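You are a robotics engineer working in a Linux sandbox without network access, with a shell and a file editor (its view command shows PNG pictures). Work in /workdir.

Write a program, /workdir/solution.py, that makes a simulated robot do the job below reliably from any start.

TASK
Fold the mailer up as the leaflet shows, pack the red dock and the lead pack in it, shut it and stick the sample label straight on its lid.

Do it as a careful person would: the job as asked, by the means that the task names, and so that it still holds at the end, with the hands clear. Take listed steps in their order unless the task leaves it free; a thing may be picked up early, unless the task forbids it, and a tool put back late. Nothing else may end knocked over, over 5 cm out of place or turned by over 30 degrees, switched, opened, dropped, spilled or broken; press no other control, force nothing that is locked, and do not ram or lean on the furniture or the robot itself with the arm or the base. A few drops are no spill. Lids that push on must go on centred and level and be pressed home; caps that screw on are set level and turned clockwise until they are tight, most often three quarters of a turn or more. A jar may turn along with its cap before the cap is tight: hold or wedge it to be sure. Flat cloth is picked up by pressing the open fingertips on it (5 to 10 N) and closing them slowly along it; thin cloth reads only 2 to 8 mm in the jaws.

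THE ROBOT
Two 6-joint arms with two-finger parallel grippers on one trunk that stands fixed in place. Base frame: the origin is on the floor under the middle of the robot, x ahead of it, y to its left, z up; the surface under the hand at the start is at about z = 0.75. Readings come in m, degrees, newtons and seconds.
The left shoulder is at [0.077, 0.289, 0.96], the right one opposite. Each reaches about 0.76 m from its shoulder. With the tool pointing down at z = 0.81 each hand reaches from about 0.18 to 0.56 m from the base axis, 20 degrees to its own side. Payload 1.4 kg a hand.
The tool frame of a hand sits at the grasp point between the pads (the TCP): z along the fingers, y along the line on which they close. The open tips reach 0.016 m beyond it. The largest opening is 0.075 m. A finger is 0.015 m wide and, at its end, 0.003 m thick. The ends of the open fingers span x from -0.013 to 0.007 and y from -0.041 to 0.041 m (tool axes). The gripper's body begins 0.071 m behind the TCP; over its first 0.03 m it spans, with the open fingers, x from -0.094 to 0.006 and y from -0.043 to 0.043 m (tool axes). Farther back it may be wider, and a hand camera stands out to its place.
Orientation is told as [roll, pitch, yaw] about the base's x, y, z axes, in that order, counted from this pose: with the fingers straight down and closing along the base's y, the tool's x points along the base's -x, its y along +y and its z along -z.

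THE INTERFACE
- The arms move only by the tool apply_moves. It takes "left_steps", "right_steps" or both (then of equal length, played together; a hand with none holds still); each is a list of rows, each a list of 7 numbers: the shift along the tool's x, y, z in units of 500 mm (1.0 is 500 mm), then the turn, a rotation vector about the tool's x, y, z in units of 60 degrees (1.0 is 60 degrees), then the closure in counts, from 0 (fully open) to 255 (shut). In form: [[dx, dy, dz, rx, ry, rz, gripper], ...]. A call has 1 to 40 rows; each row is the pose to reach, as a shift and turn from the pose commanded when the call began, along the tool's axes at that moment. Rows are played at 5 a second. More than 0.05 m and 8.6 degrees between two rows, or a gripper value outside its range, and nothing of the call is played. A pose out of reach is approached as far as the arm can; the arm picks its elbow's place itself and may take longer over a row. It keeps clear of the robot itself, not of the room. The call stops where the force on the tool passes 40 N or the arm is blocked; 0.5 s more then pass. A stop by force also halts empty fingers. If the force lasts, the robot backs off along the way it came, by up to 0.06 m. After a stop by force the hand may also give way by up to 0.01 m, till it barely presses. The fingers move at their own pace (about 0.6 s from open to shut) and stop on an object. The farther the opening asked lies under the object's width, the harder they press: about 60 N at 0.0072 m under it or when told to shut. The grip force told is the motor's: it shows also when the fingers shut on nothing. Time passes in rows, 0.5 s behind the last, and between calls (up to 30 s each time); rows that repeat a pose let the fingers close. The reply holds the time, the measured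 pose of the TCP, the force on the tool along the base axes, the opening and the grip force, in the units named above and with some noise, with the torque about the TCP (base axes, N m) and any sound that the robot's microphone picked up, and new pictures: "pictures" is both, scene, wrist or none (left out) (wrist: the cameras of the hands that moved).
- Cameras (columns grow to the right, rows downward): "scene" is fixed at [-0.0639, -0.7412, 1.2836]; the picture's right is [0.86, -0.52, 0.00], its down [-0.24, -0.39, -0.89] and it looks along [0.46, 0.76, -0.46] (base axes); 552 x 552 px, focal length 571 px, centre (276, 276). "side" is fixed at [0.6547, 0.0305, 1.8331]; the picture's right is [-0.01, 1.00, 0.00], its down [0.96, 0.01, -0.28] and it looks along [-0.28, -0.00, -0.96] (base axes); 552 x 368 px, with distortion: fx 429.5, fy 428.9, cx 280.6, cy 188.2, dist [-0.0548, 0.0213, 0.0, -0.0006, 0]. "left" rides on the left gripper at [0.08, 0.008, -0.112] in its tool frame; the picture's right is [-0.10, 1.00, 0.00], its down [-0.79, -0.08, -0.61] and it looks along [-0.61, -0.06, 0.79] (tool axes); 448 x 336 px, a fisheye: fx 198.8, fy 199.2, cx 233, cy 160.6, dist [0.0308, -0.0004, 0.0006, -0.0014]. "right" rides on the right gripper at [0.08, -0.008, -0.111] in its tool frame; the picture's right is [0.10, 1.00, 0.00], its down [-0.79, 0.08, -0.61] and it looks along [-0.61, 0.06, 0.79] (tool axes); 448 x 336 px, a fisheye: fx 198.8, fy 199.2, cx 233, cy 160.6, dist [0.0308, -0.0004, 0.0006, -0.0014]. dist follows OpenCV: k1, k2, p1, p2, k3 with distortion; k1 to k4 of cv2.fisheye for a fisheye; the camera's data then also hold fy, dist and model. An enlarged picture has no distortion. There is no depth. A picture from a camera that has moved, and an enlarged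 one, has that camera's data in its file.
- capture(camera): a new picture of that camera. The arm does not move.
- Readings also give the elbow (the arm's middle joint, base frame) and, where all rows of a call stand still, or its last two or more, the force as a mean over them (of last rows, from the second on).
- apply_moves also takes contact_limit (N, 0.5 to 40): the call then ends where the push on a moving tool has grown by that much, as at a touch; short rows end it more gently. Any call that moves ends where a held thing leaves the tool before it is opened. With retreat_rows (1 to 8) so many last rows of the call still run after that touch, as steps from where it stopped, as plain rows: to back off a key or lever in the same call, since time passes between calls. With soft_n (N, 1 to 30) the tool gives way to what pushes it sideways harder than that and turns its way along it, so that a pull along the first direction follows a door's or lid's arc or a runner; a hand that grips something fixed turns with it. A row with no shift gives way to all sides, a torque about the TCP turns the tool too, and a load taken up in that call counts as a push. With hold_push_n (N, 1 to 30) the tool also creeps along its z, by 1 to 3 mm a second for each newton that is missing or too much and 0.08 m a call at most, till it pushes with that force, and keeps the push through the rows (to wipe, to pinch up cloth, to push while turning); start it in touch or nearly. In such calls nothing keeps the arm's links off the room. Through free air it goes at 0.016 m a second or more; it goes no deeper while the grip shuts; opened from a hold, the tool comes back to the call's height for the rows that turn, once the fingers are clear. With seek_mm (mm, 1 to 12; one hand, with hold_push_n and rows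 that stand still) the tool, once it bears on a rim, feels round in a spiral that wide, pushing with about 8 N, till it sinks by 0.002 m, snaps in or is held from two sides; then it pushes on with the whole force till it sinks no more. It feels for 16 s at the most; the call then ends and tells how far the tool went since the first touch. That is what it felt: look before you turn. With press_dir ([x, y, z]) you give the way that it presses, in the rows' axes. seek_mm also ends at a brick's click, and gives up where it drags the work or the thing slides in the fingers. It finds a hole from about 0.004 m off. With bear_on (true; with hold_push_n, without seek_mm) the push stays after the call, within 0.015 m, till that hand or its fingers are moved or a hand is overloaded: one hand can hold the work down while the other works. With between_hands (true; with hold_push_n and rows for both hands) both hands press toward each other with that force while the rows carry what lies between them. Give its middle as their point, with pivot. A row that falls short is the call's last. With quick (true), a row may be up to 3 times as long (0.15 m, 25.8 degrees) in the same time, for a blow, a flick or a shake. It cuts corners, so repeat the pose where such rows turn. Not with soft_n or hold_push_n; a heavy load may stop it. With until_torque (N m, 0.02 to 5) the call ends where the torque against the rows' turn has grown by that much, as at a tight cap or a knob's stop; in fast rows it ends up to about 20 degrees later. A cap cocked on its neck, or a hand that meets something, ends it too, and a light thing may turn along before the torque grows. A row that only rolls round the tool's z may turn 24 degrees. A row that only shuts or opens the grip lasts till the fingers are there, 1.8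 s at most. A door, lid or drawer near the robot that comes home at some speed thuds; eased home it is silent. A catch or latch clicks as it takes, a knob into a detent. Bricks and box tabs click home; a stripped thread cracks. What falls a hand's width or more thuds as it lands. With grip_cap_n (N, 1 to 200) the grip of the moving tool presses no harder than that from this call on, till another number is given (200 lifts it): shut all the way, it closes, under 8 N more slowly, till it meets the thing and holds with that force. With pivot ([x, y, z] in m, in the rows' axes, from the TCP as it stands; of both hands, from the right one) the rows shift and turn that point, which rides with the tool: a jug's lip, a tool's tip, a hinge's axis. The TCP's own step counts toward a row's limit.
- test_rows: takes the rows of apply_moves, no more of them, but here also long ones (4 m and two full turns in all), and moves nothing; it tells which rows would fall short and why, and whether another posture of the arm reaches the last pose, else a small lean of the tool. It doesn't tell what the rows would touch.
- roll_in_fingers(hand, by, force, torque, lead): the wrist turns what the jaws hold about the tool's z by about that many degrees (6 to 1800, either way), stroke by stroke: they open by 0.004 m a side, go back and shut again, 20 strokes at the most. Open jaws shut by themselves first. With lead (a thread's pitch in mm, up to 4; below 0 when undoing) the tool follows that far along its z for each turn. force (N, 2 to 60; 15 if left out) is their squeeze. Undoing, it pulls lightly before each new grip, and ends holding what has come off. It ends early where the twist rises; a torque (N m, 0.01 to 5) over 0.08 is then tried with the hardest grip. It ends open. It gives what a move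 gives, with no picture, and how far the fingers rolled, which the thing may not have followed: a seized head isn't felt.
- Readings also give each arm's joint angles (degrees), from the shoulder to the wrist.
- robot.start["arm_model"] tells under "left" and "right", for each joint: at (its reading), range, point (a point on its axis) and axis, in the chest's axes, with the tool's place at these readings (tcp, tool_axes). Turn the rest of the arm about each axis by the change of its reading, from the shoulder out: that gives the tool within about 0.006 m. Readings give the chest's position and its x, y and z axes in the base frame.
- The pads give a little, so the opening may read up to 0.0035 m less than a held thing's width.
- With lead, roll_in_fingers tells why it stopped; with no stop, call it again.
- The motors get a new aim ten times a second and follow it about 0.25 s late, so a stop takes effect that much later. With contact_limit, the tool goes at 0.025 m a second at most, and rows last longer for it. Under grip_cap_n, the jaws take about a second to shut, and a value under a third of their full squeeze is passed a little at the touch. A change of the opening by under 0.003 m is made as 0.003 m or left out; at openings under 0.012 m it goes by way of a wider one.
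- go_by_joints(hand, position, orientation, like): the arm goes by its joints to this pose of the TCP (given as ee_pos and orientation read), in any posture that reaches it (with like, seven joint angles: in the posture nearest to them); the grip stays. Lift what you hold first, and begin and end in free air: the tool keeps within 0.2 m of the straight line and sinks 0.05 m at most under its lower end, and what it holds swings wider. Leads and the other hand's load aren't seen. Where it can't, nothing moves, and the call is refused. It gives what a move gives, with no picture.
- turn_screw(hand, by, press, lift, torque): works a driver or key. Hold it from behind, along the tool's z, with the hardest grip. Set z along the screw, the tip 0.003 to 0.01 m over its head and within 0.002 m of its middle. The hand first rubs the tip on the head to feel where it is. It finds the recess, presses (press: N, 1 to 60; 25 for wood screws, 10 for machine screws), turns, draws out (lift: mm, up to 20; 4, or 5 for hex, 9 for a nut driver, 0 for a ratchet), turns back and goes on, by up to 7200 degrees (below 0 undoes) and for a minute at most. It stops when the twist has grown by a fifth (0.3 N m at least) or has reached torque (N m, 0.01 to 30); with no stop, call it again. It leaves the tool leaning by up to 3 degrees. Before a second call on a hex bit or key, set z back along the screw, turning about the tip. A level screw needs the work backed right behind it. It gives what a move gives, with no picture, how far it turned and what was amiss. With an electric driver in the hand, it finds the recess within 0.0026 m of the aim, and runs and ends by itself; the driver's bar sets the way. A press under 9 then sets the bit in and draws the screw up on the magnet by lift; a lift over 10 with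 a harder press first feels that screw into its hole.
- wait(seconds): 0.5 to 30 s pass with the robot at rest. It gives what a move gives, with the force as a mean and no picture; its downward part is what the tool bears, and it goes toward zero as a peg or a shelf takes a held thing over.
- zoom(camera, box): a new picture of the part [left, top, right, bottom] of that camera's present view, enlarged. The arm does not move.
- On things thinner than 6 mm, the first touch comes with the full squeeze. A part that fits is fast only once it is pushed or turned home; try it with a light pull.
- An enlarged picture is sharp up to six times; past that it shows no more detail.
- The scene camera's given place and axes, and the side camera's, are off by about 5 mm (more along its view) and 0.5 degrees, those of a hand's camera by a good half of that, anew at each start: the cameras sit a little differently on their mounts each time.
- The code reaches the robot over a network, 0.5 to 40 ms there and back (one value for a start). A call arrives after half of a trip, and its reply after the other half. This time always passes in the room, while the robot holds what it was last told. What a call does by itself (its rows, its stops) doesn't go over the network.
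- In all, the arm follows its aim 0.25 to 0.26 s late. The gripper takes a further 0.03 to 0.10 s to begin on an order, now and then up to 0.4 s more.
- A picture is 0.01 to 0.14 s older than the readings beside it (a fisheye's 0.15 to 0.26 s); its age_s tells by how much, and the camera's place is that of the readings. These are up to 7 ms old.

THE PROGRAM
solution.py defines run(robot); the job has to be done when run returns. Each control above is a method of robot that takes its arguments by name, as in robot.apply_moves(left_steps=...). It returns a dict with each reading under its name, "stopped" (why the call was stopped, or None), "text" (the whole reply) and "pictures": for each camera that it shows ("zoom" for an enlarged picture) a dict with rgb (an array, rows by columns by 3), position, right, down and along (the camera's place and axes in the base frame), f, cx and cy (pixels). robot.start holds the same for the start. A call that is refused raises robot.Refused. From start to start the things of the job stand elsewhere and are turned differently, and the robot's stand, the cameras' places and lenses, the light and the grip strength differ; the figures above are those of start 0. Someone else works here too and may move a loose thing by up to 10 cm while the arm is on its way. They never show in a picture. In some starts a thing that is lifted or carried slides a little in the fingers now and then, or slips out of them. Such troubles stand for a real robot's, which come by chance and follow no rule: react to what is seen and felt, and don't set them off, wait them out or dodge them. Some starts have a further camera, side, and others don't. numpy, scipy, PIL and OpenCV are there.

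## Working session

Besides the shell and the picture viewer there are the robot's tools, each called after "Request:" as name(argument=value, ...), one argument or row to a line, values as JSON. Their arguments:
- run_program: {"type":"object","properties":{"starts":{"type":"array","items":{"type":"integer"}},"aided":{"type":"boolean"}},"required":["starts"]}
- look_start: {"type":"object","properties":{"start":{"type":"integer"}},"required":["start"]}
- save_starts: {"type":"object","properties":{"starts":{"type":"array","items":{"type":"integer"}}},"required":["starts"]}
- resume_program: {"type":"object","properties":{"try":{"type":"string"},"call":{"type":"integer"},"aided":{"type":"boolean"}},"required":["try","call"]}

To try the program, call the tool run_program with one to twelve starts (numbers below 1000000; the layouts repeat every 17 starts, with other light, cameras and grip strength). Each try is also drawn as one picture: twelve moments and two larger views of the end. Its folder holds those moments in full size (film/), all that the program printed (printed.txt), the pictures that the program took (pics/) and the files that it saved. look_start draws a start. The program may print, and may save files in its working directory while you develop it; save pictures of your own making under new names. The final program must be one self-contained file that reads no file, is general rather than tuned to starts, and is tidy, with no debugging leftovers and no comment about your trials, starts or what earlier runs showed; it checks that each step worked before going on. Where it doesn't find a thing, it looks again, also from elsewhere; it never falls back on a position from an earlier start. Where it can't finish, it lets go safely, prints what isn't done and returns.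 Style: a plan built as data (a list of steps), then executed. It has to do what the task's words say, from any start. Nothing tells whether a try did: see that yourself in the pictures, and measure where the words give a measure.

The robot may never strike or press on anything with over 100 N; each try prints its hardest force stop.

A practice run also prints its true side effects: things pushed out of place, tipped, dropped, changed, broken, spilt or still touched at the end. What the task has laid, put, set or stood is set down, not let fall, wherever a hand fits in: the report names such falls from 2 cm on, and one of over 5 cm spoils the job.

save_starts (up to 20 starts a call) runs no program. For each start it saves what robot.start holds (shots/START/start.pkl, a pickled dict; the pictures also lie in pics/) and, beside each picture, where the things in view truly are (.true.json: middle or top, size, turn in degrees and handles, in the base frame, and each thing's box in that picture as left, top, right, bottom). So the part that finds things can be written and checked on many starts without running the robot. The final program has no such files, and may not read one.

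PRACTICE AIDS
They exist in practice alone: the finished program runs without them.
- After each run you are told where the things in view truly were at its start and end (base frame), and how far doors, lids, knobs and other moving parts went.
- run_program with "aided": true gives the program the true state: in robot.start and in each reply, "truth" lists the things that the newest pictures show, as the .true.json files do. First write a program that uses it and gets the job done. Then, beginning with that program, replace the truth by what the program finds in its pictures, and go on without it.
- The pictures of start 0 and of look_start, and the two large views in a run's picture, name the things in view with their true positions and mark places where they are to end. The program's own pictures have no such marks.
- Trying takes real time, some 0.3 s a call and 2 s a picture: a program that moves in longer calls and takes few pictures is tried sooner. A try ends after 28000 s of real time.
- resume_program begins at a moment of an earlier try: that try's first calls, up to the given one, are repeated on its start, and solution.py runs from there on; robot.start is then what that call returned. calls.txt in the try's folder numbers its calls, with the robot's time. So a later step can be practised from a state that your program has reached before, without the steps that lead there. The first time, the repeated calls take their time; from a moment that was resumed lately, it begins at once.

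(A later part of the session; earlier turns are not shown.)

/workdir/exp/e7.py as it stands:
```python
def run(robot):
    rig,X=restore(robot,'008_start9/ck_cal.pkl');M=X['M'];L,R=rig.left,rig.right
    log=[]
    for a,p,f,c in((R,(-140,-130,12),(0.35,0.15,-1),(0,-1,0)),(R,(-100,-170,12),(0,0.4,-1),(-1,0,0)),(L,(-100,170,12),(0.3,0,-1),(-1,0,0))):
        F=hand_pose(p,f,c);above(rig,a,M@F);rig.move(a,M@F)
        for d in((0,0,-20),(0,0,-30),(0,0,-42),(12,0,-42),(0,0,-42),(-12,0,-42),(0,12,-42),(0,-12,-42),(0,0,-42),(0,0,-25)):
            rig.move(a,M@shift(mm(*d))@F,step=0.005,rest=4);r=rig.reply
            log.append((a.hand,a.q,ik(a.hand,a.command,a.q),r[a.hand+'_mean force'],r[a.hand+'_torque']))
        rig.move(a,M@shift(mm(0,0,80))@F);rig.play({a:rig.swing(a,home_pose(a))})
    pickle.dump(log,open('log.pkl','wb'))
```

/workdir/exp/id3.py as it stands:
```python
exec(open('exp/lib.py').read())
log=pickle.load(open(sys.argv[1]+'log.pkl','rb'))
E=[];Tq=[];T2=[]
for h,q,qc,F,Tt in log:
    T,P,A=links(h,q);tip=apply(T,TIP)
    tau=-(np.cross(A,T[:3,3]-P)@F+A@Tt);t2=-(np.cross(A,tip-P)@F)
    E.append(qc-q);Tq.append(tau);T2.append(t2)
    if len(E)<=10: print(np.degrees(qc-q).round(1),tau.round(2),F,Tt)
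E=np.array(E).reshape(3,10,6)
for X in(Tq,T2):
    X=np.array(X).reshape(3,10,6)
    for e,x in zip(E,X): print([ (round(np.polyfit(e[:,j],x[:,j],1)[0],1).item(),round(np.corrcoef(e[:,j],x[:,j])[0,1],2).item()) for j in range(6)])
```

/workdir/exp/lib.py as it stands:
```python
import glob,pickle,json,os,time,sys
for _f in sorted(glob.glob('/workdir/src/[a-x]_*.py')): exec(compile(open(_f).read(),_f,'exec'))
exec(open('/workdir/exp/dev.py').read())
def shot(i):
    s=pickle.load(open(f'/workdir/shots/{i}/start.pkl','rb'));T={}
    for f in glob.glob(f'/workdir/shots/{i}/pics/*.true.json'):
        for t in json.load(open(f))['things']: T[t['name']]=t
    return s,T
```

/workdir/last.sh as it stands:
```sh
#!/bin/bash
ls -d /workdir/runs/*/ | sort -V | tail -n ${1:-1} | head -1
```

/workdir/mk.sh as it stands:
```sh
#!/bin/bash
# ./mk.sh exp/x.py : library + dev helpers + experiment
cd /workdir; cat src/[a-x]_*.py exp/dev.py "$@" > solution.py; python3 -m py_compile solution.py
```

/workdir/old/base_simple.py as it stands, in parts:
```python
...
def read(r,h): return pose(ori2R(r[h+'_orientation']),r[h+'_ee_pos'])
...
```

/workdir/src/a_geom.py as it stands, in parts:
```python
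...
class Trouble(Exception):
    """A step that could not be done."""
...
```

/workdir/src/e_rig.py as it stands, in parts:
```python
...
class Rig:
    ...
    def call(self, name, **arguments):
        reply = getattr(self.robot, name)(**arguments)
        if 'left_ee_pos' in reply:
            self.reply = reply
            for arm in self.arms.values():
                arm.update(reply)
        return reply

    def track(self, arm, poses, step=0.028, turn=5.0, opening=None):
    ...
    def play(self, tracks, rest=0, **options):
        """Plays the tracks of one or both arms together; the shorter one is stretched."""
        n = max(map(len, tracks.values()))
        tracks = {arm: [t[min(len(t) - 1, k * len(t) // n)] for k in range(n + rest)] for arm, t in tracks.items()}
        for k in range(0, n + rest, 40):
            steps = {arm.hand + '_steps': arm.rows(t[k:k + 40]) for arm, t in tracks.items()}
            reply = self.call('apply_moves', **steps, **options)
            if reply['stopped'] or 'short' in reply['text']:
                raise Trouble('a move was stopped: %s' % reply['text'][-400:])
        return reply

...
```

```bash
cd /workdir; sed -i "s/for d in((0,0,-20).*/for d in((0,0,-11),(0,0,-14),(0,0,-18),(8,0,-18),(0,0,-18),(-8,0,-18),(0,8,-18),(0,-8,-18),(0,0,-18),(0,0,-12)):/" exp/e7.py; ./mk.sh exp/e7.py
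```

```text
(no output)
```

Request:
resume_program(
  try="008_start9",
  call=24,
)

```text
start 9: the program crashed; ended at 107 s after 36 calls; force stops 0; side effects: none; picture: runs/011_start9/film.png
truly, at the start (base frame, m): mailer middle [0.413, 0.03, 0.751], turned -87.0 degrees; red dock middle [0.404, -0.253, 0.779], turned 143.0 degrees; mailer inside top [0.417, 0.03, 0.752], turned -87.0 degrees; lead pack middle [0.344, -0.325, 0.765], turned 137.0 degrees; sample label middle [0.396, 0.39, 0.825], turned -60.0 degrees; mailer right inner wall middle [0.423, -0.15, 0.751], turned to -0.1 degrees (shut 90.0, open 0.0); sample tray middle [0.375, -0.288, 0.757], turned 140.0 degrees; mailer right wall top middle [0.421, -0.117, 0.751], turned to -0.1 degrees (shut 90.0, open 0.0); mailer right front ear middle [0.337, -0.075, 0.751], turned to 0.0 degrees (shut 90.0, open 0.0); mailer right outer wall middle [0.419, -0.083, 0.751], turned to 0.1 degrees (shut 90.0, open 0.0); mailer left front ear middle [0.327, 0.127, 0.751], turned to 0.0 degrees (shut 90.0, open 0.0); mailer front wall middle [0.331, 0.026, 0.751], turned to 0.0 degrees (shut 90.0, open 0.0); mailer right back ear middle [0.5, -0.066, 0.751], turned to -0.0 degrees (shut 90.0, open 0.0); mailer left outer wall middle [0.407, 0.143, 0.751], turned to 0.0 degrees (shut 90.0, open 0.0); mailer left wall top middle [0.406, 0.177, 0.751], turned to -0.0 degrees (shut 90.0, open 0.0); mailer left inner wall middle [0.404, 0.211, 0.751], turned to -0.0 degrees (shut 90.0, open 0.0)
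truly, at the end (base frame, m): mailer middle [0.413, 0.03, 0.751], turned -87.0 degrees; red dock middle [0.404, -0.253, 0.779], turned 143.0 degrees; mailer inside top [0.417, 0.03, 0.752], turned -87.0 degrees; lead pack middle [0.344, -0.325, 0.765], turned 137.0 degrees; sample label middle [0.396, 0.39, 0.825], turned -60.0 degrees; mailer left front ear middle [0.327, 0.127, 0.751], turned to 0.0 degrees (shut 90.0, open 0.0); mailer left inner wall middle [0.404, 0.211, 0.751], turned to -0.0 degrees (shut 90.0, open 0.0); mailer left wall top middle [0.406, 0.177, 0.751], turned to -0.0 degrees (shut 90.0, open 0.0); mailer left outer wall middle [0.407, 0.143, 0.751], turned to 0.0 degrees (shut 90.0, open 0.0); mailer front wall middle [0.331, 0.026, 0.751], turned to 0.0 degrees (shut 90.0, open 0.0); mailer left back ear middle [0.489, 0.135, 0.751], turned to -0.0 degrees (shut 90.0, open 0.0); sample tray middle [0.375, -0.288, 0.757], turned 140.0 degrees; mailer back wall middle [0.496, 0.035, 0.751], turned to -0.0 degrees (shut 90.0, open 0.0); label feeder middle [0.434, 0.411, 0.787], turned -60.0 degrees; mailer right front ear middle [0.337, -0.075, 0.751], turned to 0.0 degrees (shut 90.0, open 0.0); mailer left lid wing middle [0.574, 0.135, 0.751], turned to -0.0 degrees (shut 90.0, open 0.0)
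truly, parts that move: mailer right inner wall turns from 90 (shut) to 0 (open) degrees: -0.1 at the start, -0.1 to -0.1 on the way, -0.1 at the end; mailer right wall top turns from 90 (shut) to 0 (open) degrees: -0.1 at the start, -0.1 to -0.1 on the way, -0.1 at the end; mailer right front ear turns from 90 (shut) to 0 (open) degrees: 0 at the start, 0 to 0 on the way, 0 at the end; mailer right outer wall turns from 90 (shut) to 0 (open) degrees: 0.1 at the start, 0.1 to 0.1 on the way, 0.1 at the end; mailer left front ear turns from 90 (shut) to 0 (open) degrees: 0 at the start, 0 to 0 on the way, 0 at the end; mailer front wall turns from 90 (shut) to 0 (open) degrees: 0 at the start, 0 to 0 on the way, 0 at the end; mailer right back ear turns from 90 (shut) to 0 (open) degrees: -0 at the start, -0 to -0 on the way, -0 at the end; mailer left outer wall turns from 90 (shut) to 0 (open) degrees: 0 at the start, 0 to 0 on the way, 0 at the end
Traceback (most recent call last):
  File "solution.py", line 660, in run
    rig.move(a,M@shift(mm(*d))@F,step=0.005,rest=4);r=rig.reply
    ~~~~~~~~^^^^^^^^^^^^^^^^^^^^^^^^^^^^^^^^^^^^^^^
  File "solution.py", line 487, in move
    return self.play({arm: self.track(arm, poses, step, turn, opening)}, rest, **options)
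           ~~~~~~~~~^^^^^^^^^^^^^^^^^^^^^^^^^^^^^^^^^^^^^^^^^^^^^^^^^^^^^^^^^^^^^^^^^^^^^
  File "solution.py", line 483, in play
    raise Trouble('a move was stopped: %s' % reply['text'][-400:])
<run_path>.Trouble: a move was stopped: ht_contact_force: [0.7, 0.7, -1.5]
right_torque: [-0.03, -0.04, 0.0]
right_gripper_width: 0.0
right_gripper_force: 35.4
right_joint angles: [-17.0, 4.2, 0.0, 102.8, 74.8, 90.0, 0.0]
right_elbow: [0.098, -0.3121, 1.223]
left joints allow a turn about the tool's z of: [160.0, -90.0]
chest position: [-0.0003, -0.0001, 0.96]
chest axes: [[1.0, 0.0, 0.0002], [0.0, 1.0, 0.0001], [-0.0002, -0.0001, 1.0]]
```

```bash
cd /workdir; python3 exp/id3.py $(./last.sh)
```

```text
Traceback (most recent call last):
  File "/workdir/exp/id3.py", line 2, in <module>
    log=pickle.load(open(sys.argv[1]+'log.pkl','rb'))
                    ~~~~^^^^^^^^^^^^^^^^^^^^^^^^^^^^
FileNotFoundError: [Errno 2] No such file or directory: '/workdir/runs/011_start9/log.pkl'
```

```bash
cd /workdir; python3 - <<'EOF'
s=open('src/e_rig.py').read()
s=s.replace("""            if reply['stopped'] or 'short' in reply['text']:
                raise Trouble('a move was stopped: %s' % reply['text'][-400:])
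""","""            if reply['stopped']:
                raise Trouble('a move was stopped: %s' % reply['stopped'])
""")
s=s.replace("""        if 'left_ee_pos' in reply:
""","""        if 'left_ee_pos' in reply:
            for line in reply['text'].split('\\n'):  # DEV
                if line and not line.startswith(('t:', 'left_', 'right_', 'chest', 'left joints', 'right joints')):  # DEV
                    print('   !', self.robot.n, line)  # DEV
""")
open('src/e_rig.py','w').write(s)
EOF
./mk.sh exp/e7.py
```

```text
(no output)
```

Request:
resume_program(
  try="008_start9",
  call=24,
)

```text
start 9: the program crashed; ended at 107 s after 36 calls; force stops 0; side effects: none; picture: runs/012_start9/film.png
truly, at the start (base frame, m): mailer middle [0.413, 0.03, 0.751], turned -87.0 degrees; red dock middle [0.404, -0.253, 0.779], turned 143.0 degrees; mailer inside top [0.417, 0.03, 0.752], turned -87.0 degrees; lead pack middle [0.344, -0.325, 0.765], turned 137.0 degrees; sample label middle [0.396, 0.39, 0.825], turned -60.0 degrees; mailer right inner wall middle [0.423, -0.15, 0.751], turned to -0.1 degrees (shut 90.0, open 0.0); sample tray middle [0.375, -0.288, 0.757], turned 140.0 degrees; mailer right wall top middle [0.421, -0.117, 0.751], turned to -0.1 degrees (shut 90.0, open 0.0); mailer right front ear middle [0.337, -0.075, 0.751], turned to 0.0 degrees (shut 90.0, open 0.0); mailer right outer wall middle [0.419, -0.083, 0.751], turned to 0.1 degrees (shut 90.0, open 0.0); mailer left front ear middle [0.327, 0.127, 0.751], turned to 0.0 degrees (shut 90.0, open 0.0); mailer front wall middle [0.331, 0.026, 0.751], turned to 0.0 degrees (shut 90.0, open 0.0); mailer right back ear middle [0.5, -0.066, 0.751], turned to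 -0.0 degrees (shut 90.0, open 0.0); mailer left outer wall middle [0.407, 0.143, 0.751], turned to 0.0 degrees (shut 90.0, open 0.0); mailer left wall top middle [0.406, 0.177, 0.751], turned to -0.0 degrees (shut 90.0, open 0.0); mailer left inner wall middle [0.404, 0.211, 0.751], turned to -0.0 degrees (shut 90.0, open 0.0)
truly, at the end (base frame, m): mailer middle [0.413, 0.03, 0.751], turned -87.0 degrees; red dock middle [0.404, -0.253, 0.779], turned 143.0 degrees; mailer inside top [0.417, 0.03, 0.752], turned -87.0 degrees; lead pack middle [0.344, -0.325, 0.765], turned 137.0 degrees; sample label middle [0.396, 0.39, 0.825], turned -60.0 degrees; mailer left front ear middle [0.327, 0.127, 0.751], turned to 0.0 degrees (shut 90.0, open 0.0); mailer left inner wall middle [0.404, 0.211, 0.751], turned to -0.0 degrees (shut 90.0, open 0.0); mailer left wall top middle [0.406, 0.177, 0.751], turned to -0.0 degrees (shut 90.0, open 0.0); mailer left outer wall middle [0.407, 0.143, 0.751], turned to 0.0 degrees (shut 90.0, open 0.0); mailer front wall middle [0.331, 0.026, 0.751], turned to 0.0 degrees (shut 90.0, open 0.0); mailer left back ear middle [0.489, 0.135, 0.751], turned to -0.0 degrees (shut 90.0, open 0.0); sample tray middle [0.375, -0.288, 0.757], turned 140.0 degrees; mailer back wall middle [0.496, 0.035, 0.751], turned to -0.0 degrees (shut 90.0, open 0.0); label feeder middle [0.434, 0.411, 0.787], turned -60.0 degrees; mailer right front ear middle [0.337, -0.075, 0.751], turned to 0.0 degrees (shut 90.0, open 0.0); mailer left lid wing middle [0.574, 0.135, 0.751], turned to -0.0 degrees (shut 90.0, open 0.0)
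truly, parts that move: mailer right inner wall turns from 90 (shut) to 0 (open) degrees: -0.1 at the start, -0.1 to -0.1 on the way, -0.1 at the end; mailer right wall top turns from 90 (shut) to 0 (open) degrees: -0.1 at the start, -0.1 to -0.1 on the way, -0.1 at the end; mailer right front ear turns from 90 (shut) to 0 (open) degrees: 0 at the start, 0 to 0 on the way, 0 at the end; mailer right outer wall turns from 90 (shut) to 0 (open) degrees: 0.1 at the start, 0.1 to 0.1 on the way, 0.1 at the end; mailer left front ear turns from 90 (shut) to 0 (open) degrees: 0 at the start, 0 to 0 on the way, 0 at the end; mailer front wall turns from 90 (shut) to 0 (open) degrees: 0 at the start, 0 to 0 on the way, 0 at the end; mailer right back ear turns from 90 (shut) to 0 (open) degrees: -0 at the start, -0 to -0 on the way, -0 at the end; mailer left outer wall turns from 90 (shut) to 0 (open) degrees: 0 at the start, 0 to 0 on the way, 0 at the end
   ! 60 left hand out of reach, approached as far as the arm can: row 2 (row 2: the arm would meet the robot's body; short by 0.008 m and 2.0 degrees)
Traceback (most recent call last):
  File "solution.py", line 664, in run
    log.append((a.hand,a.q,ik(a.hand,a.command,a.q),r[a.hand+'_mean force'],r[a.hand+'_torque']))
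                                                    ~^^^^^^^^^^^^^^^^^^^^^^
KeyError: 'left_mean force'
```

```bash
cd /workdir; python3 exp/id3.py $(./last.sh)
```

```text
Traceback (most recent call last):
  File "/workdir/exp/id3.py", line 2, in <module>
    log=pickle.load(open(sys.argv[1]+'log.pkl','rb'))
                    ~~~~^^^^^^^^^^^^^^^^^^^^^^^^^^^^
FileNotFoundError: [Errno 2] No such file or directory: '/workdir/runs/012_start9/log.pkl'
```

```bash
cd /workdir && ls -la . src exp && cat mk.sh last.sh
```

```text
.:
total 88
drwxr-xr-x 11 agent agent  4096 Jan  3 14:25 .
drwxr-xr-x 22 root  root   4096 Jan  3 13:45 ..
drwxr-xr-x  2 agent agent  4096 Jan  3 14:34 __pycache__
drwxr-xr-x  2 agent agent  4096 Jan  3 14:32 exp
-rwxr-xr-x  1 agent agent    73 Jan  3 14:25 last.sh
-rwxr-xr-x  1 agent agent   165 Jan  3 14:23 mk.sh
-rw-r--r--  1 agent agent   704 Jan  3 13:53 mont.py
drwxr-xr-x  2 agent agent  4096 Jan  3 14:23 old
drwxr-xr-x  2 agent agent  4096 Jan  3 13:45 pics
drwxr-xr-x 12 agent agent  4096 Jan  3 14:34 runs
drwxr-xr-x 39 agent agent  4096 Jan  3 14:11 shots
-rw-r--r--  1 agent agent 28654 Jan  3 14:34 solution.py
drwxr-xr-x  2 agent agent  4096 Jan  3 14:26 src
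drwxr-xr-x  3 agent agent  4096 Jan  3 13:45 start0
drwxr-xr-x  2 agent agent  4096 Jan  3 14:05 v

exp:
total 88
drwxr-xr-x  2 agent agent 4096 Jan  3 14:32 .
drwxr-xr-x 11 agent agent 4096 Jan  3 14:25 ..
-rw-r--r--  1 agent agent 3354 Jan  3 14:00 calib0.py
-rw-r--r--  1 agent agent 1526 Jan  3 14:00 calib1.py
-rw-r--r--  1 agent agent  565 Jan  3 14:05 calib2.py
-rw-r--r--  1 agent agent 1332 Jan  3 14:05 calib3.py
-rw-r--r--  1 agent agent 2443 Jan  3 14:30 dev.py
-rw-r--r--  1 agent agent 1260 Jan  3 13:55 e1.py
-rw-r--r--  1 agent agent 1357 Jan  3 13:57 e2.py
-rw-r--r--  1 agent agent 1440 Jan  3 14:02 e3.py
-rw-r--r--  1 agent agent 1227 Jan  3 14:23 e4.py
-rw-r--r--  1 agent agent  789 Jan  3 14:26 e5.py
-rw-r--r--  1 agent agent 1100 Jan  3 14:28 e6.py
-rw-r--r--  1 agent agent  732 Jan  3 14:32 e7.py
-rw-r--r--  1 agent agent  457 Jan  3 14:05 id1.py
-rw-r--r--  1 agent agent  917 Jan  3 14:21 id2.py
-rw-r--r--  1 agent agent  576 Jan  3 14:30 id3.py
-rw-r--r--  1 agent agent  852 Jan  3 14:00 kin0.py
-rw-r--r--  1 agent agent  395 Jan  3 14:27 lib.py
-rw-r--r--  1 agent agent  999 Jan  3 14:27 maps.py
-rw-r--r--  1 agent agent 1027 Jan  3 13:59 rect.py
-rw-r--r--  1 agent agent  756 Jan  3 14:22 t_blank.py

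src:
total 40
drwxr-xr-x  2 agent agent 4096 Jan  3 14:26 .
drwxr-xr-x 11 agent agent 4096 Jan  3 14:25 ..
-rw-r--r--  1 agent agent 1982 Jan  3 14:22 a_geom.py
-rw-r--r--  1 agent agent 2438 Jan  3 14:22 b_kin.py
-rw-r--r--  1 agent agent 3038 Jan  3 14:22 c_cam.py
-rw-r--r--  1 agent agent 6821 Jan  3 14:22 d_blank.py
-rw-r--r--  1 agent agent 7211 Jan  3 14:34 e_rig.py
-rw-r--r--  1 agent agent 3989 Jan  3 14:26 f_calib.py
#!/bin/bash
# ./mk.sh exp/x.py : library + dev helpers + experiment
cd /workdir; cat src/[a-x]_*.py exp/dev.py "$@" > solution.py; python3 -m py_compile solution.py
#!/bin/bash
ls -d /workdir/runs/*/ | sort -V | tail -n ${1:-1} | head -1
```

```bash
cd /workdir && cat src/a_geom.py src/b_kin.py src/c_cam.py
```

```text
import numpy as np
import cv2
from scipy.ndimage import map_coordinates
from scipy.optimize import least_squares
from scipy.spatial.transform import Rotation

# ---------------------------------------------------------------- geometry
TABLE_Z = 0.75
DOWN = np.diag([-1.0, 1.0, -1.0])
EX, EY, EZ = np.eye(3)


class Trouble(Exception):
    """A step that could not be done."""


def rv(v):
    """Rotation matrix of a rotation vector."""
    a = np.linalg.norm(v)
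    if a < 1e-12:
        return np.eye(3)
    K = np.array([[0, -v[2], v[1]], [v[2], 0, -v[0]], [-v[1], v[0], 0]]) / a
    return np.eye(3) + np.sin(a) * K + (1 - np.cos(a)) * K @ K


def rot(axis, degrees):
    return rv(np.asarray(axis, float) * np.radians(degrees))


def log_rot(R):
    return Rotation.from_matrix(R).as_rotvec()


def pose(R, p):
    T = np.eye(4)
    T[:3, :3], T[:3, 3] = R, p
    return T


def shift(p):
    return pose(np.eye(3), p)


def turn_about(point, axis, degrees):
    R = rot(axis, degrees)
    return pose(R, point - R @ point)


def inv(T):
    return pose(T[:3, :3].T, -T[:3, :3].T @ T[:3, 3])


def apply(T, P):
    return np.asarray(P, float) @ T[:3, :3].T + T[:3, 3]


def blend(A, B, t):
    return pose(A[:3, :3] @ rv(t * log_rot(A[:3, :3].T @ B[:3, :3])), A[:3, 3] + t * (B[:3, 3] - A[:3, 3]))


def gap(A, B):
    """Distance (m) and angle (degrees) between two poses."""
    return np.linalg.norm(A[:3, 3] - B[:3, 3]), np.degrees(np.linalg.norm(log_rot(A[:3, :3].T @ B[:3, :3])))


def unit(v):
    v = np.asarray(v, float)
    return v / np.linalg.norm(v, axis=-1, keepdims=True)


def mm(*v):
    return np.array(v, float) / 1000


def wrap(degrees, period=360):
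    return (degrees + period / 2) % period - period / 2


def flat_pose(x, y, yaw, z=TABLE_Z):
    return pose(rot(EZ, yaw), [x, y, z])


def yaw_of(T):
    return np.degrees(np.arctan2(T[1, 0], T[0, 0]))


def tool_axes(roll, pitch, yaw):
    return rot(EZ, yaw) @ rot(EY, pitch) @ rot(EX, roll) @ DOWN


# ---------------------------------------------------------------- arm model
SIDE = {'left': 1, 'right': -1}
JOINT_RANGE = np.radians([[-148, 173], [-88, 118], [2, 175], [-88, 88], [2, 178], [-118, 118]])
JOINT_REST = np.radians([20, 40, 80, 55, 90, 0])
FRICTION = np.radians([0.35, 1.1, 0.65, 0.68, 0.8, 0.65])   # how far a joint trails its command
BACKLASH = np.radians([0.19, 0.05, 0.06, 0.1, 0.12, 0.14])
TIP = mm(1, 0, 16)                                           # middle of the shut fingertips


def arm_chain(s):
    points = np.array([[.06, .3 * s, .9191], [.08, .3 * s, .96], [.08, .3 * s, 1.224],
                       [.02, .3 * s, 1.469], [-.0195, .3 * s, 1.543], [.02, .2647 * s, 1.543]])
    axes = np.array([-s * EZ, EY, EY, EY, -s * EX, EY])
    return points, axes, pose([[1, 0, 0], [0, 0, -s], [0, s, 0]], [.064, .1337 * s, 1.543])


CHAIN = {hand: arm_chain(s) for hand, s in SIDE.items()}


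def links(hand, q):
    """Tool pose, and a point on and the direction of each joint's axis."""
    points, axes, tool = CHAIN[hand]
    R, t = np.eye(3), np.zeros(3)
    P, A = np.empty((6, 3)), np.empty((6, 3))
    for j in range(6):
        P[j], A[j] = R @ points[j] + t, R @ axes[j]
        R = R @ rv(axes[j] * q[j])
        t = P[j] - R @ points[j]
    return pose(R, t) @ tool, P, A


def fk(hand, q):
    return links(hand, q)[0]


def ik(hand, T, q=JOINT_REST):
    """Joint angles for a tool pose, or None."""
    for _ in range(50):
        F, P, A = links(hand, q)
        e = np.r_[T[:3, 3] - F[:3, 3], 0.2 * log_rot(T[:3, :3] @ F[:3, :3].T)]
        if np.abs(e).max() < 2e-5:
            return q
        J = np.vstack([np.cross(A, F[:3, 3] - P).T, 0.2 * A.T])
        d = np.linalg.solve(J.T @ J + 1e-5 * np.eye(6), J.T @ e)
        q = q + d * min(1, 0.4 / np.abs(d).max())
    return None


def joint_margin(q):
    """Degrees left to the nearest joint stop, or to the stretched elbow."""
    if q is None:
        return -180.0
    return np.degrees(min((q - JOINT_RANGE[:, 0]).min(), (JOINT_RANGE[:, 1] - q).min(), q[2] - np.radians(22)))


def gravity_load(hand, q):
    T, P, A = links(hand, q)
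    masses = [((P[1] + P[2]) / 2, 1.2, 2), ((P[2] + P[3]) / 2, 1.0, 3), (P[4], 0.4, 4), (apply(T, mm(-44, 0, -110)), 0.9, 6)]
    load = np.zeros(6)
    for centre, mass, n in masses:
        d = centre - P[:n]
        load[:n] += 9.81 * mass * (d[:, 0] * A[:n, 1] - d[:, 1] * A[:n, 0])
    return load


# ---------------------------------------------------------------- cameras
class View:
    """One picture with its camera."""

    def __init__(self, data):
        self.rgb = np.asarray(data['rgb'])
        axes = np.array([data['right'], data['down'], data['along']], float).T
        self.told = pose(Rotation.from_matrix(axes).as_matrix(), data['position'])
        self.T = self.told.copy()
        self.f = np.array([data['f'], data.get('fy', data['f'])], float)
        self.c = np.array([data['cx'], data['cy']], float) - 0.5
        self.dist = data.get('dist')
        self.fisheye = data.get('model') == 'fisheye'
        self.size = np.array(self.rgb.shape[1::-1])
        self.smooth = cv2.GaussianBlur(self.rgb.astype(np.float32), (0, 0), 0.6)

    def project(self, P, T=None):
        T = self.T if T is None else T
        d = (np.asarray(P, float) - T[:3, 3]) @ T[:3, :3]
        xy, z, k = d[..., :2], d[..., 2:], self.dist
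        if self.fisheye:
            r = np.linalg.norm(xy, axis=-1, keepdims=True) + 1e-12
            t = np.arctan2(r, z)
            u = np.minimum(t, 1.6) ** 2
            xy = xy / r * t * (1 + u * (k[0] + u * (k[1] + u * (k[2] + u * k[3]))))
        else:
            xy = xy / np.maximum(z, 1e-3)
            if k is not None:
                u = np.minimum((xy ** 2).sum(-1, keepdims=True), 2.0)
                xy = xy * (1 + u * (k[0] + u * (k[1] + u * k[4])))
        return self.c + self.f * xy

    def rays(self, uv):
        """Unit directions, in the camera's axes, of pixels."""
        seen = (np.asarray(uv, float) - self.c) / self.f
        r = np.linalg.norm(seen, axis=-1, keepdims=True) + 1e-12
        t, k = r, self.dist
        for _ in range(6 if k is not None else 0):
            u = np.minimum(t, 1.5) ** 2
            t = r / (1 + u * (k[0] + u * (k[1] + u * (k[2] + u * k[3] if self.fisheye else k[4]))))
        if not self.fisheye:
            t = np.arctan(t)
        return np.concatenate([seen / r * np.sin(t), np.cos(t)], -1)

    def on_plane(self, uv, z):
        d = self.rays(uv) @ self.T[:3, :3].T
        return self.T[:3, 3] + d * ((z - self.T[2, 3]) / d[..., 2:])

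    def inside(self, uv, margin=2):
        ok = ((uv > margin) & (uv < self.size - 1 - margin)).all(-1)
        if self.fisheye:
            ok &= np.linalg.norm(uv - self.size / 2, axis=-1) < 0.47 * self.size[0] - margin
        return ok

    def colours(self, uv):
        shape = uv.shape[:-1]
        at = [uv[..., 1].ravel(), uv[..., 0].ravel()]
        return np.stack([map_coordinates(self.smooth[..., k], at, order=1, mode='nearest') for k in range(3)], -1).reshape(shape + (3,))


def warmth(rgb):
    """About +0.2 on brown card, below 0 on the blue bench, near 0 on greys."""
    return (rgb[..., 0] - rgb[..., 2]) / (rgb.sum(-1) + 30)


def is_card(rgb):
    r, g, b = rgb[..., 0], rgb[..., 1], rgb[..., 2]
    return (warmth(rgb) > 0.08) & (g > 0.6 * r) & (r > g) & (r > 45)


def is_bench(rgb):
    return (warmth(rgb) < -0.06) & (rgb[..., 2] > 0.85 * rgb[..., 1])
```

```bash
cd /workdir && cat src/d_blank.py src/e_rig.py
```

```text
# ---------------------------------------------------------------- the mailer's die-cut (mm)
# Mailer frame: origin under the middle of the floor, x toward the lid, y to the left.
CARD = 0.0016
FLOOR_X, FLOOR_Y, EAR_Y, WING_Y = 51.0, 80.9, 78.4, 72.7
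LID_X, TUCK_X, TOP_Y, INNER_Y = 114.6, 214.6, 145.0, 149.6


def both_halves(half):
    return half + [(x, -y) for x, y in half[::-1]]


def die_cut():
    """name: (parent, point on the crease, axis of the fold, outline)."""
    notch = [(-114.6 + 11 * np.cos(a), 11 * np.sin(a)) for a in np.radians([15, 50, 90])]
    ear = [(53, EAR_Y), (53, 121), (57.5, 125.1), (97, 125), (111.5, 100.3), (113, EAR_Y)]
    wing = [(117.3, WING_Y), (118.5, 82), (121.7, 90.4), (127, 99.3), (136.3, 109.5), (147, 119),
            (159.3, 128.1), (189.7, 128.1), (209.7, WING_Y)]
    cut = {
        'floor': (None, (0, 0), EY, both_halves([(-FLOOR_X, FLOOR_Y), (FLOOR_X, FLOOR_Y)])),
        'front': ('floor', (-FLOOR_X, 0), EY, both_halves(notch + [(-LID_X, EAR_Y), (-FLOOR_X, EAR_Y)])),
        'back': ('floor', (FLOOR_X, 0), -EY, both_halves([(FLOOR_X, EAR_Y), (LID_X, EAR_Y)])),
        'lid': ('back', (LID_X, 0), -EY, both_halves([(LID_X, WING_Y), (TUCK_X, WING_Y)])),
        'tuck': ('lid', (TUCK_X, 0), -EY, both_halves([(TUCK_X, 68.4), (251, 68.4), (259.3, 66.7), (267, 61.2), (271.3, 54), (273, 46)])),
    }
    for name, s in SIDE.items():
        def side(parent, y, outline):
            return parent, (0, s * y), s * EX, [(a, s * b) for a, b in outline]
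        cut['front ear ' + name] = side('front', EAR_Y, [(-x, y) for x, y in ear])
        cut['back ear ' + name] = side('back', EAR_Y, ear)
        cut['wing ' + name] = side('lid', WING_Y, wing)
        cut['outer ' + name] = side('floor', FLOOR_Y, [(-52, FLOOR_Y), (-52, TOP_Y), (52, TOP_Y), (52, FLOOR_Y)])
        cut['top ' + name] = side('outer ' + name, TOP_Y, [(-48.5, TOP_Y), (-48.3, INNER_Y), (48.3, INNER_Y), (48.5, TOP_Y)])
        cut['inner ' + name] = side('top ' + name, INNER_Y, [(-48.3, INNER_Y), (-45.3, 211.6), (-10.8, 211.6), (-7.5, 213.4),
                                                             (7.5, 213.4), (10.8, 211.6), (45.3, 211.6), (48.3, INNER_Y)])
    return {name: (parent, np.r_[mm(*at), CARD / 2], axis, np.c_[np.array(outline) / 1000, np.full(len(outline), CARD / 2)])
            for name, (parent, at, axis, outline) in cut.items()}


PANELS = die_cut()


def panel_poses(M, folds):
    """Where each panel is, as a move of its place in the flat blank."""
    poses = {}
    for name, (parent, at, axis, _) in PANELS.items():
        poses[name] = M if parent is None else poses[parent] @ turn_about(at, axis, folds.get(name, 0.0))
    return poses


def blank_mask(step, reach):
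    n = int(round(reach / step))
    mask = np.zeros((2 * n + 1, 2 * n + 1), np.uint8)
    for _, _, _, outline in PANELS.values():
        cv2.fillPoly(mask, [np.round((outline[:, 1::-1] / step + n) * 16).astype(np.int32)], 1, shift=4)
    return mask


def edge_samples(outline, spacing):
    """Points along an outline with their directions and outward normals."""
    centre, samples = outline.mean(0), []
    for a, b in zip(outline, np.roll(outline, -1, 0)):
        length = np.linalg.norm(b - a)
        if length > 0.007:
            along = (b - a) / length
            out = np.cross(along, EZ)
            out *= np.sign(out @ (a - centre))
            n = max(1, int(length / spacing))
            samples += [(a + (b - a) * (k + 0.5) / n, along, out) for k in range(n)]
    return np.array(samples).reshape(-1, 3, 3)


def blank_rim():
    samples = np.concatenate([edge_samples(outline, 0.005) for _, _, _, outline in PANELS.values()])
    beyond = np.round((samples[:, 0, :2] + 0.004 * samples[:, 2, :2]) / 0.001).astype(int) + 300
    return samples[blank_mask(0.001, 0.3)[beyond[:, 0], beyond[:, 1]] == 0]


RIM = blank_rim()


def find_blank(views):
    """Rough pose of the flat blank and how well it matches (1 at best)."""
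    step = 0.005
    xs, ys = np.arange(-0.3, 1.2, step), np.arange(-0.9, 0.9, step)
    grid = np.stack(np.meshgrid(xs, ys, [TABLE_Z], indexing='ij'), -1)[:, :, 0]
    total, weight = np.zeros(grid.shape[:2]), np.zeros(grid.shape[:2])
    for view in views:
        uv = view.project(grid)
        rgb, seen = view.colours(uv), view.inside(uv)
        card, bench = is_card(rgb) & seen, is_bench(rgb) & seen
        total += card * 1.0 - bench
        weight += card | bench
    evidence = (total / np.maximum(weight, 1)).astype(np.float32)
    mask = blank_mask(step, 0.32).astype(np.float32)
    around = cv2.dilate(mask, cv2.getStructuringElement(cv2.MORPH_ELLIPSE, (13, 13))) - mask
    pattern, n = (mask / mask.sum() - around / around.sum()) / 2, len(mask) // 2
    best = (-1, None)
    for yaw in range(-120, 121, 3):
        turned = cv2.warpAffine(pattern, cv2.getRotationMatrix2D((n, n), yaw, 1), pattern.shape)
        _, score, _, (j, i) = cv2.minMaxLoc(cv2.matchTemplate(evidence, turned, cv2.TM_CCORR))
        if score > best[0]:
            best = (score, flat_pose(xs[i + n], ys[j + n], yaw))
    return best[1], best[0]


def camera_from_blank(view, M, searches=(28, 20, 14, 9, 6, 4, 3)):
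    """The camera's pose against the flat blank's rim, or None."""
    P, along, out = apply(M, RIM[:, 0]), RIM[:, 1] @ M[:3, :3].T, RIM[:, 2] @ M[:3, :3].T
    T = view.T.copy()
    for reach in searches:
        uv = view.project(P, T)
        normal = unit((view.project(P + 0.001 * along, T) - uv)[:, ::-1] * [-1, 1])
        normal *= np.sign(((view.project(P + 0.001 * out, T) - uv) * normal).sum(1))[:, None]
        s = np.arange(-reach - 3, reach + 3.1, 0.5)
        line = uv[:, None] + normal[:, None] * s[:, None]
        rgb = view.colours(line)
        drop = rgb[:, 5:-7, 0] - rgb[:, 7:-5, 0]
        rim = is_card(rgb[:, :-12]) & is_bench(rgb[:, 12:]) & view.inside(line[:, 6:-6], 4)
        k = np.where(rim, drop, -1).argmax(1)
        i = np.arange(len(k))
        good = rim[i, k] & (k > 0) & (k < drop.shape[1] - 1)
        if good.sum() < 50:
            return None
        i, k, normal = i[good], k[good], normal[good]
        a, b, c = drop[i, k - 1], drop[i, k], drop[i, k + 1]
        found = uv[i] + normal * (s[k + 6] + 0.5 * np.clip(0.5 * (a - c) / (a - 2 * b + c - 1e-6), -1, 1))[:, None]

        def misfit(x):
            return ((view.project(P[i], T @ pose(rv(x[:3]), x[3:])) - found) * normal).sum(1)
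        for _ in range(3):
            r = misfit(np.zeros(6))
            J = np.stack([(misfit(d) - r) / 1e-5 for d in 1e-5 * np.eye(6)], 1)
            w = 1 / (1 + (4 * r / reach) ** 2)
            x = -np.linalg.solve(J.T @ (J * w[:, None]) + np.diag([1e2] * 3 + [1e4] * 3), J.T @ (w * r))
            T = T @ pose(rv(x[:3]), x[3:])
    return T if np.median(np.abs(r)) < 0.5 else None


# ---------------------------------------------------------------- motion
OPEN, SHUT = 0.075, 0.0
SAG = np.radians([0, 0.1, 0.22, 0.2, 0.5, 0])      # play of each joint per N m of gravity load


class Arm:
    """One arm: its readings, its command, and how its true pose differs from what is read."""

    def __init__(self, hand, reading):
        self.hand, self.s = hand, SIDE[hand]
        self.offset = np.zeros(6)
        self.lean = np.zeros(6)
        self.mount = np.eye(4)
        self.opening = OPEN
        self.update(reading)
        self.command = self.told.copy()
        self.aim = self.q.copy()

    def update(self, reading):
        h = self.hand
        self.told = pose(tool_axes(*reading[h + '_orientation']), reading[h + '_ee_pos'])
        q = np.radians(np.array(reading[h + '_joint angles'], float)[[0, 1, 3, 4, 5, 6]])
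        exact = ik(h, self.told, q)
        self.q = exact if exact is not None and np.abs(exact - q).max() < 0.01 else q
        self.width = reading[h + '_gripper_width']
        self.force = np.array(reading[h + '_contact_force'], float)

    def error(self, q, lean):
        return self.offset + SAG * gravity_load(self.hand, q) - BACKLASH * lean

    def true_pose(self, q, lean):
        return fk(self.hand, q + self.error(q, lean)) @ shift(TIP)

    @property
    def pose(self):
        """True pose of the tool, with its origin between the fingertips."""
        return self.true_pose(self.q, self.lean)

    @property
    def goal(self):
        return self.true_pose(self.aim, self.lean)

    def solve(self, T, near=None):
        """Joint readings at which the fingertips truly are at T, or None."""
        near = self.aim if near is None else near
        q = ik(self.hand, T @ shift(-TIP), near)
        return None if q is None else q - self.error(q, 0.0)

    def margin(self, T):
        return joint_margin(self.solve(T, JOINT_REST))

    def rows(self, track):
        """Rows for a list of (joint angles, opening); each joint is led by its friction."""
        rows, start, last = [], inv(self.command), self.q
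        for q, opening in track:
            self.lean = np.clip(self.lean + (q - last) / np.radians(0.2), -1, 1)
            self.command = fk(self.hand, q + (FRICTION + BACKLASH) * self.lean)
            D = start @ self.command
            rows.append([*map(float, D[:3, 3] / 0.5), *map(float, np.degrees(log_rot(D[:3, :3])) / 60),
                         float(np.clip(255 * (1 - opening / OPEN), 0, 255))])
            last = self.aim = q
            self.opening = opening
        return rows


class Rig:
    """Both arms and the cameras."""

    def __init__(self, robot):
        self.robot = robot
        self.reply = robot.start
        self.arms = {hand: Arm(hand, robot.start) for hand in SIDE}
        self.left, self.right = self.arms['left'], self.arms['right']

    def call(self, name, **arguments):
        reply = getattr(self.robot, name)(**arguments)
        if 'left_ee_pos' in reply:
            for line in reply['text'].split('\n'):  # DEV
                if line and not line.startswith(('t:', 'left_', 'right_', 'chest', 'left joints', 'right joints')):  # DEV
                    print('   !', self.robot.n, line)  # DEV
            self.reply = reply
            for arm in self.arms.values():
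                arm.update(reply)
        return reply

    def track(self, arm, poses, step=0.028, turn=5.0, opening=None):
        """Joint angles row by row along straight lines through the poses."""
        track, last, q = [], arm.goal, arm.aim
        opening = arm.opening if opening is None else opening
        for T in poses:
            distance, angle = gap(last, T)
            n = int(np.ceil(max(distance / step, angle / turn, 1e-6)))
            for k in range(1, n + 1):
                q = arm.solve(blend(last, T, k / n), q)
                if joint_margin(q) < 1.5:
                    raise Trouble('the %s hand cannot reach %s' % (arm.hand, np.round(T[:3, 3], 3)))
                track.append((q, opening))
            last = T
        return track

    def swing(self, arm, T, opening=None):
        """Joint angles row by row, evenly from where the arm is to T."""
        q = arm.solve(T, JOINT_REST)
        if joint_margin(q) < 1.5:
            raise Trouble('the %s hand cannot reach %s' % (arm.hand, np.round(T[:3, 3], 3)))
        probes = [fk(arm.hand, arm.aim + (q - arm.aim) * t) for t in np.linspace(0, 1, 9)]
        distance, angle = np.max([gap(A, B) for A, B in zip(probes, probes[1:])], 0) * 8
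        n = int(np.ceil(max(distance / 0.028, angle / 5.0, 1)))
        return [(arm.aim + (q - arm.aim) * k / n, arm.opening if opening is None else opening) for k in range(1, n + 1)]

    def play(self, tracks, rest=0, **options):
        """Plays the tracks of one or both arms together; the shorter one is stretched."""
        n = max(map(len, tracks.values()))
        tracks = {arm: [t[min(len(t) - 1, k * len(t) // n)] for k in range(n + rest)] for arm, t in tracks.items()}
        for k in range(0, n + rest, 40):
            steps = {arm.hand + '_steps': arm.rows(t[k:k + 40]) for arm, t in tracks.items()}
            reply = self.call('apply_moves', **steps, **options)
            if reply['stopped']:
                raise Trouble('a move was stopped: %s' % reply['stopped'])
        return reply

    def move(self, arm, *poses, step=0.028, turn=5.0, opening=None, rest=0, **options):
        return self.play({arm: self.track(arm, poses, step, turn, opening)}, rest, **options)

    def grip(self, arm, opening, **options):
        arm_rows = [[0.0] * 6 + [float(np.clip(255 * (1 - opening / OPEN), 0, 255))]] * 3
        arm.opening = opening
        return self.call('apply_moves', **{arm.hand + '_steps': arm_rows}, **options)

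    def settle(self, arm, tolerance=0.0012, tries=4):
        """Nudges each joint until the free hand is where it was sent."""
        goal = arm.goal
        lead = ik(arm.hand, arm.command, arm.q)
        for _ in range(tries):
            if gap(arm.pose, goal)[0] < tolerance:
                break
            miss = arm.aim - arm.q
            onward = miss * arm.lean > 0
            back = ~onward & (np.abs(miss) > np.radians([0.1, 0.1, 0.12, 0.25, 0.3, 0.5]))
            lead = np.where(back, arm.aim + 0.9 * FRICTION * np.sign(miss), lead + miss * onward)
            arm.lean = np.where(back, np.sign(miss), arm.lean)
            D, arm.command = inv(arm.command) @ fk(arm.hand, lead), fk(arm.hand, lead)
            row = [*map(float, D[:3, 3] / 0.5), *map(float, np.degrees(log_rot(D[:3, :3])) / 60),
                   float(np.clip(255 * (1 - arm.opening / OPEN), 0, 255))]
            self.call('apply_moves', **{arm.hand + '_steps': [row]})

    def hand_view(self, arm, box=None):
        """A picture from a hand at rest, placed by the arm's true pose."""
        if box is None:
            view = View(self.call('capture', camera=arm.hand)['pictures'][arm.hand])
        else:
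            view = View(self.call('zoom', camera=arm.hand, box=[int(v) for v in box])['pictures']['zoom'])
        view.T = arm.pose @ arm.mount @ inv(fk(arm.hand, arm.q) @ shift(TIP)) @ view.told
        return view
```

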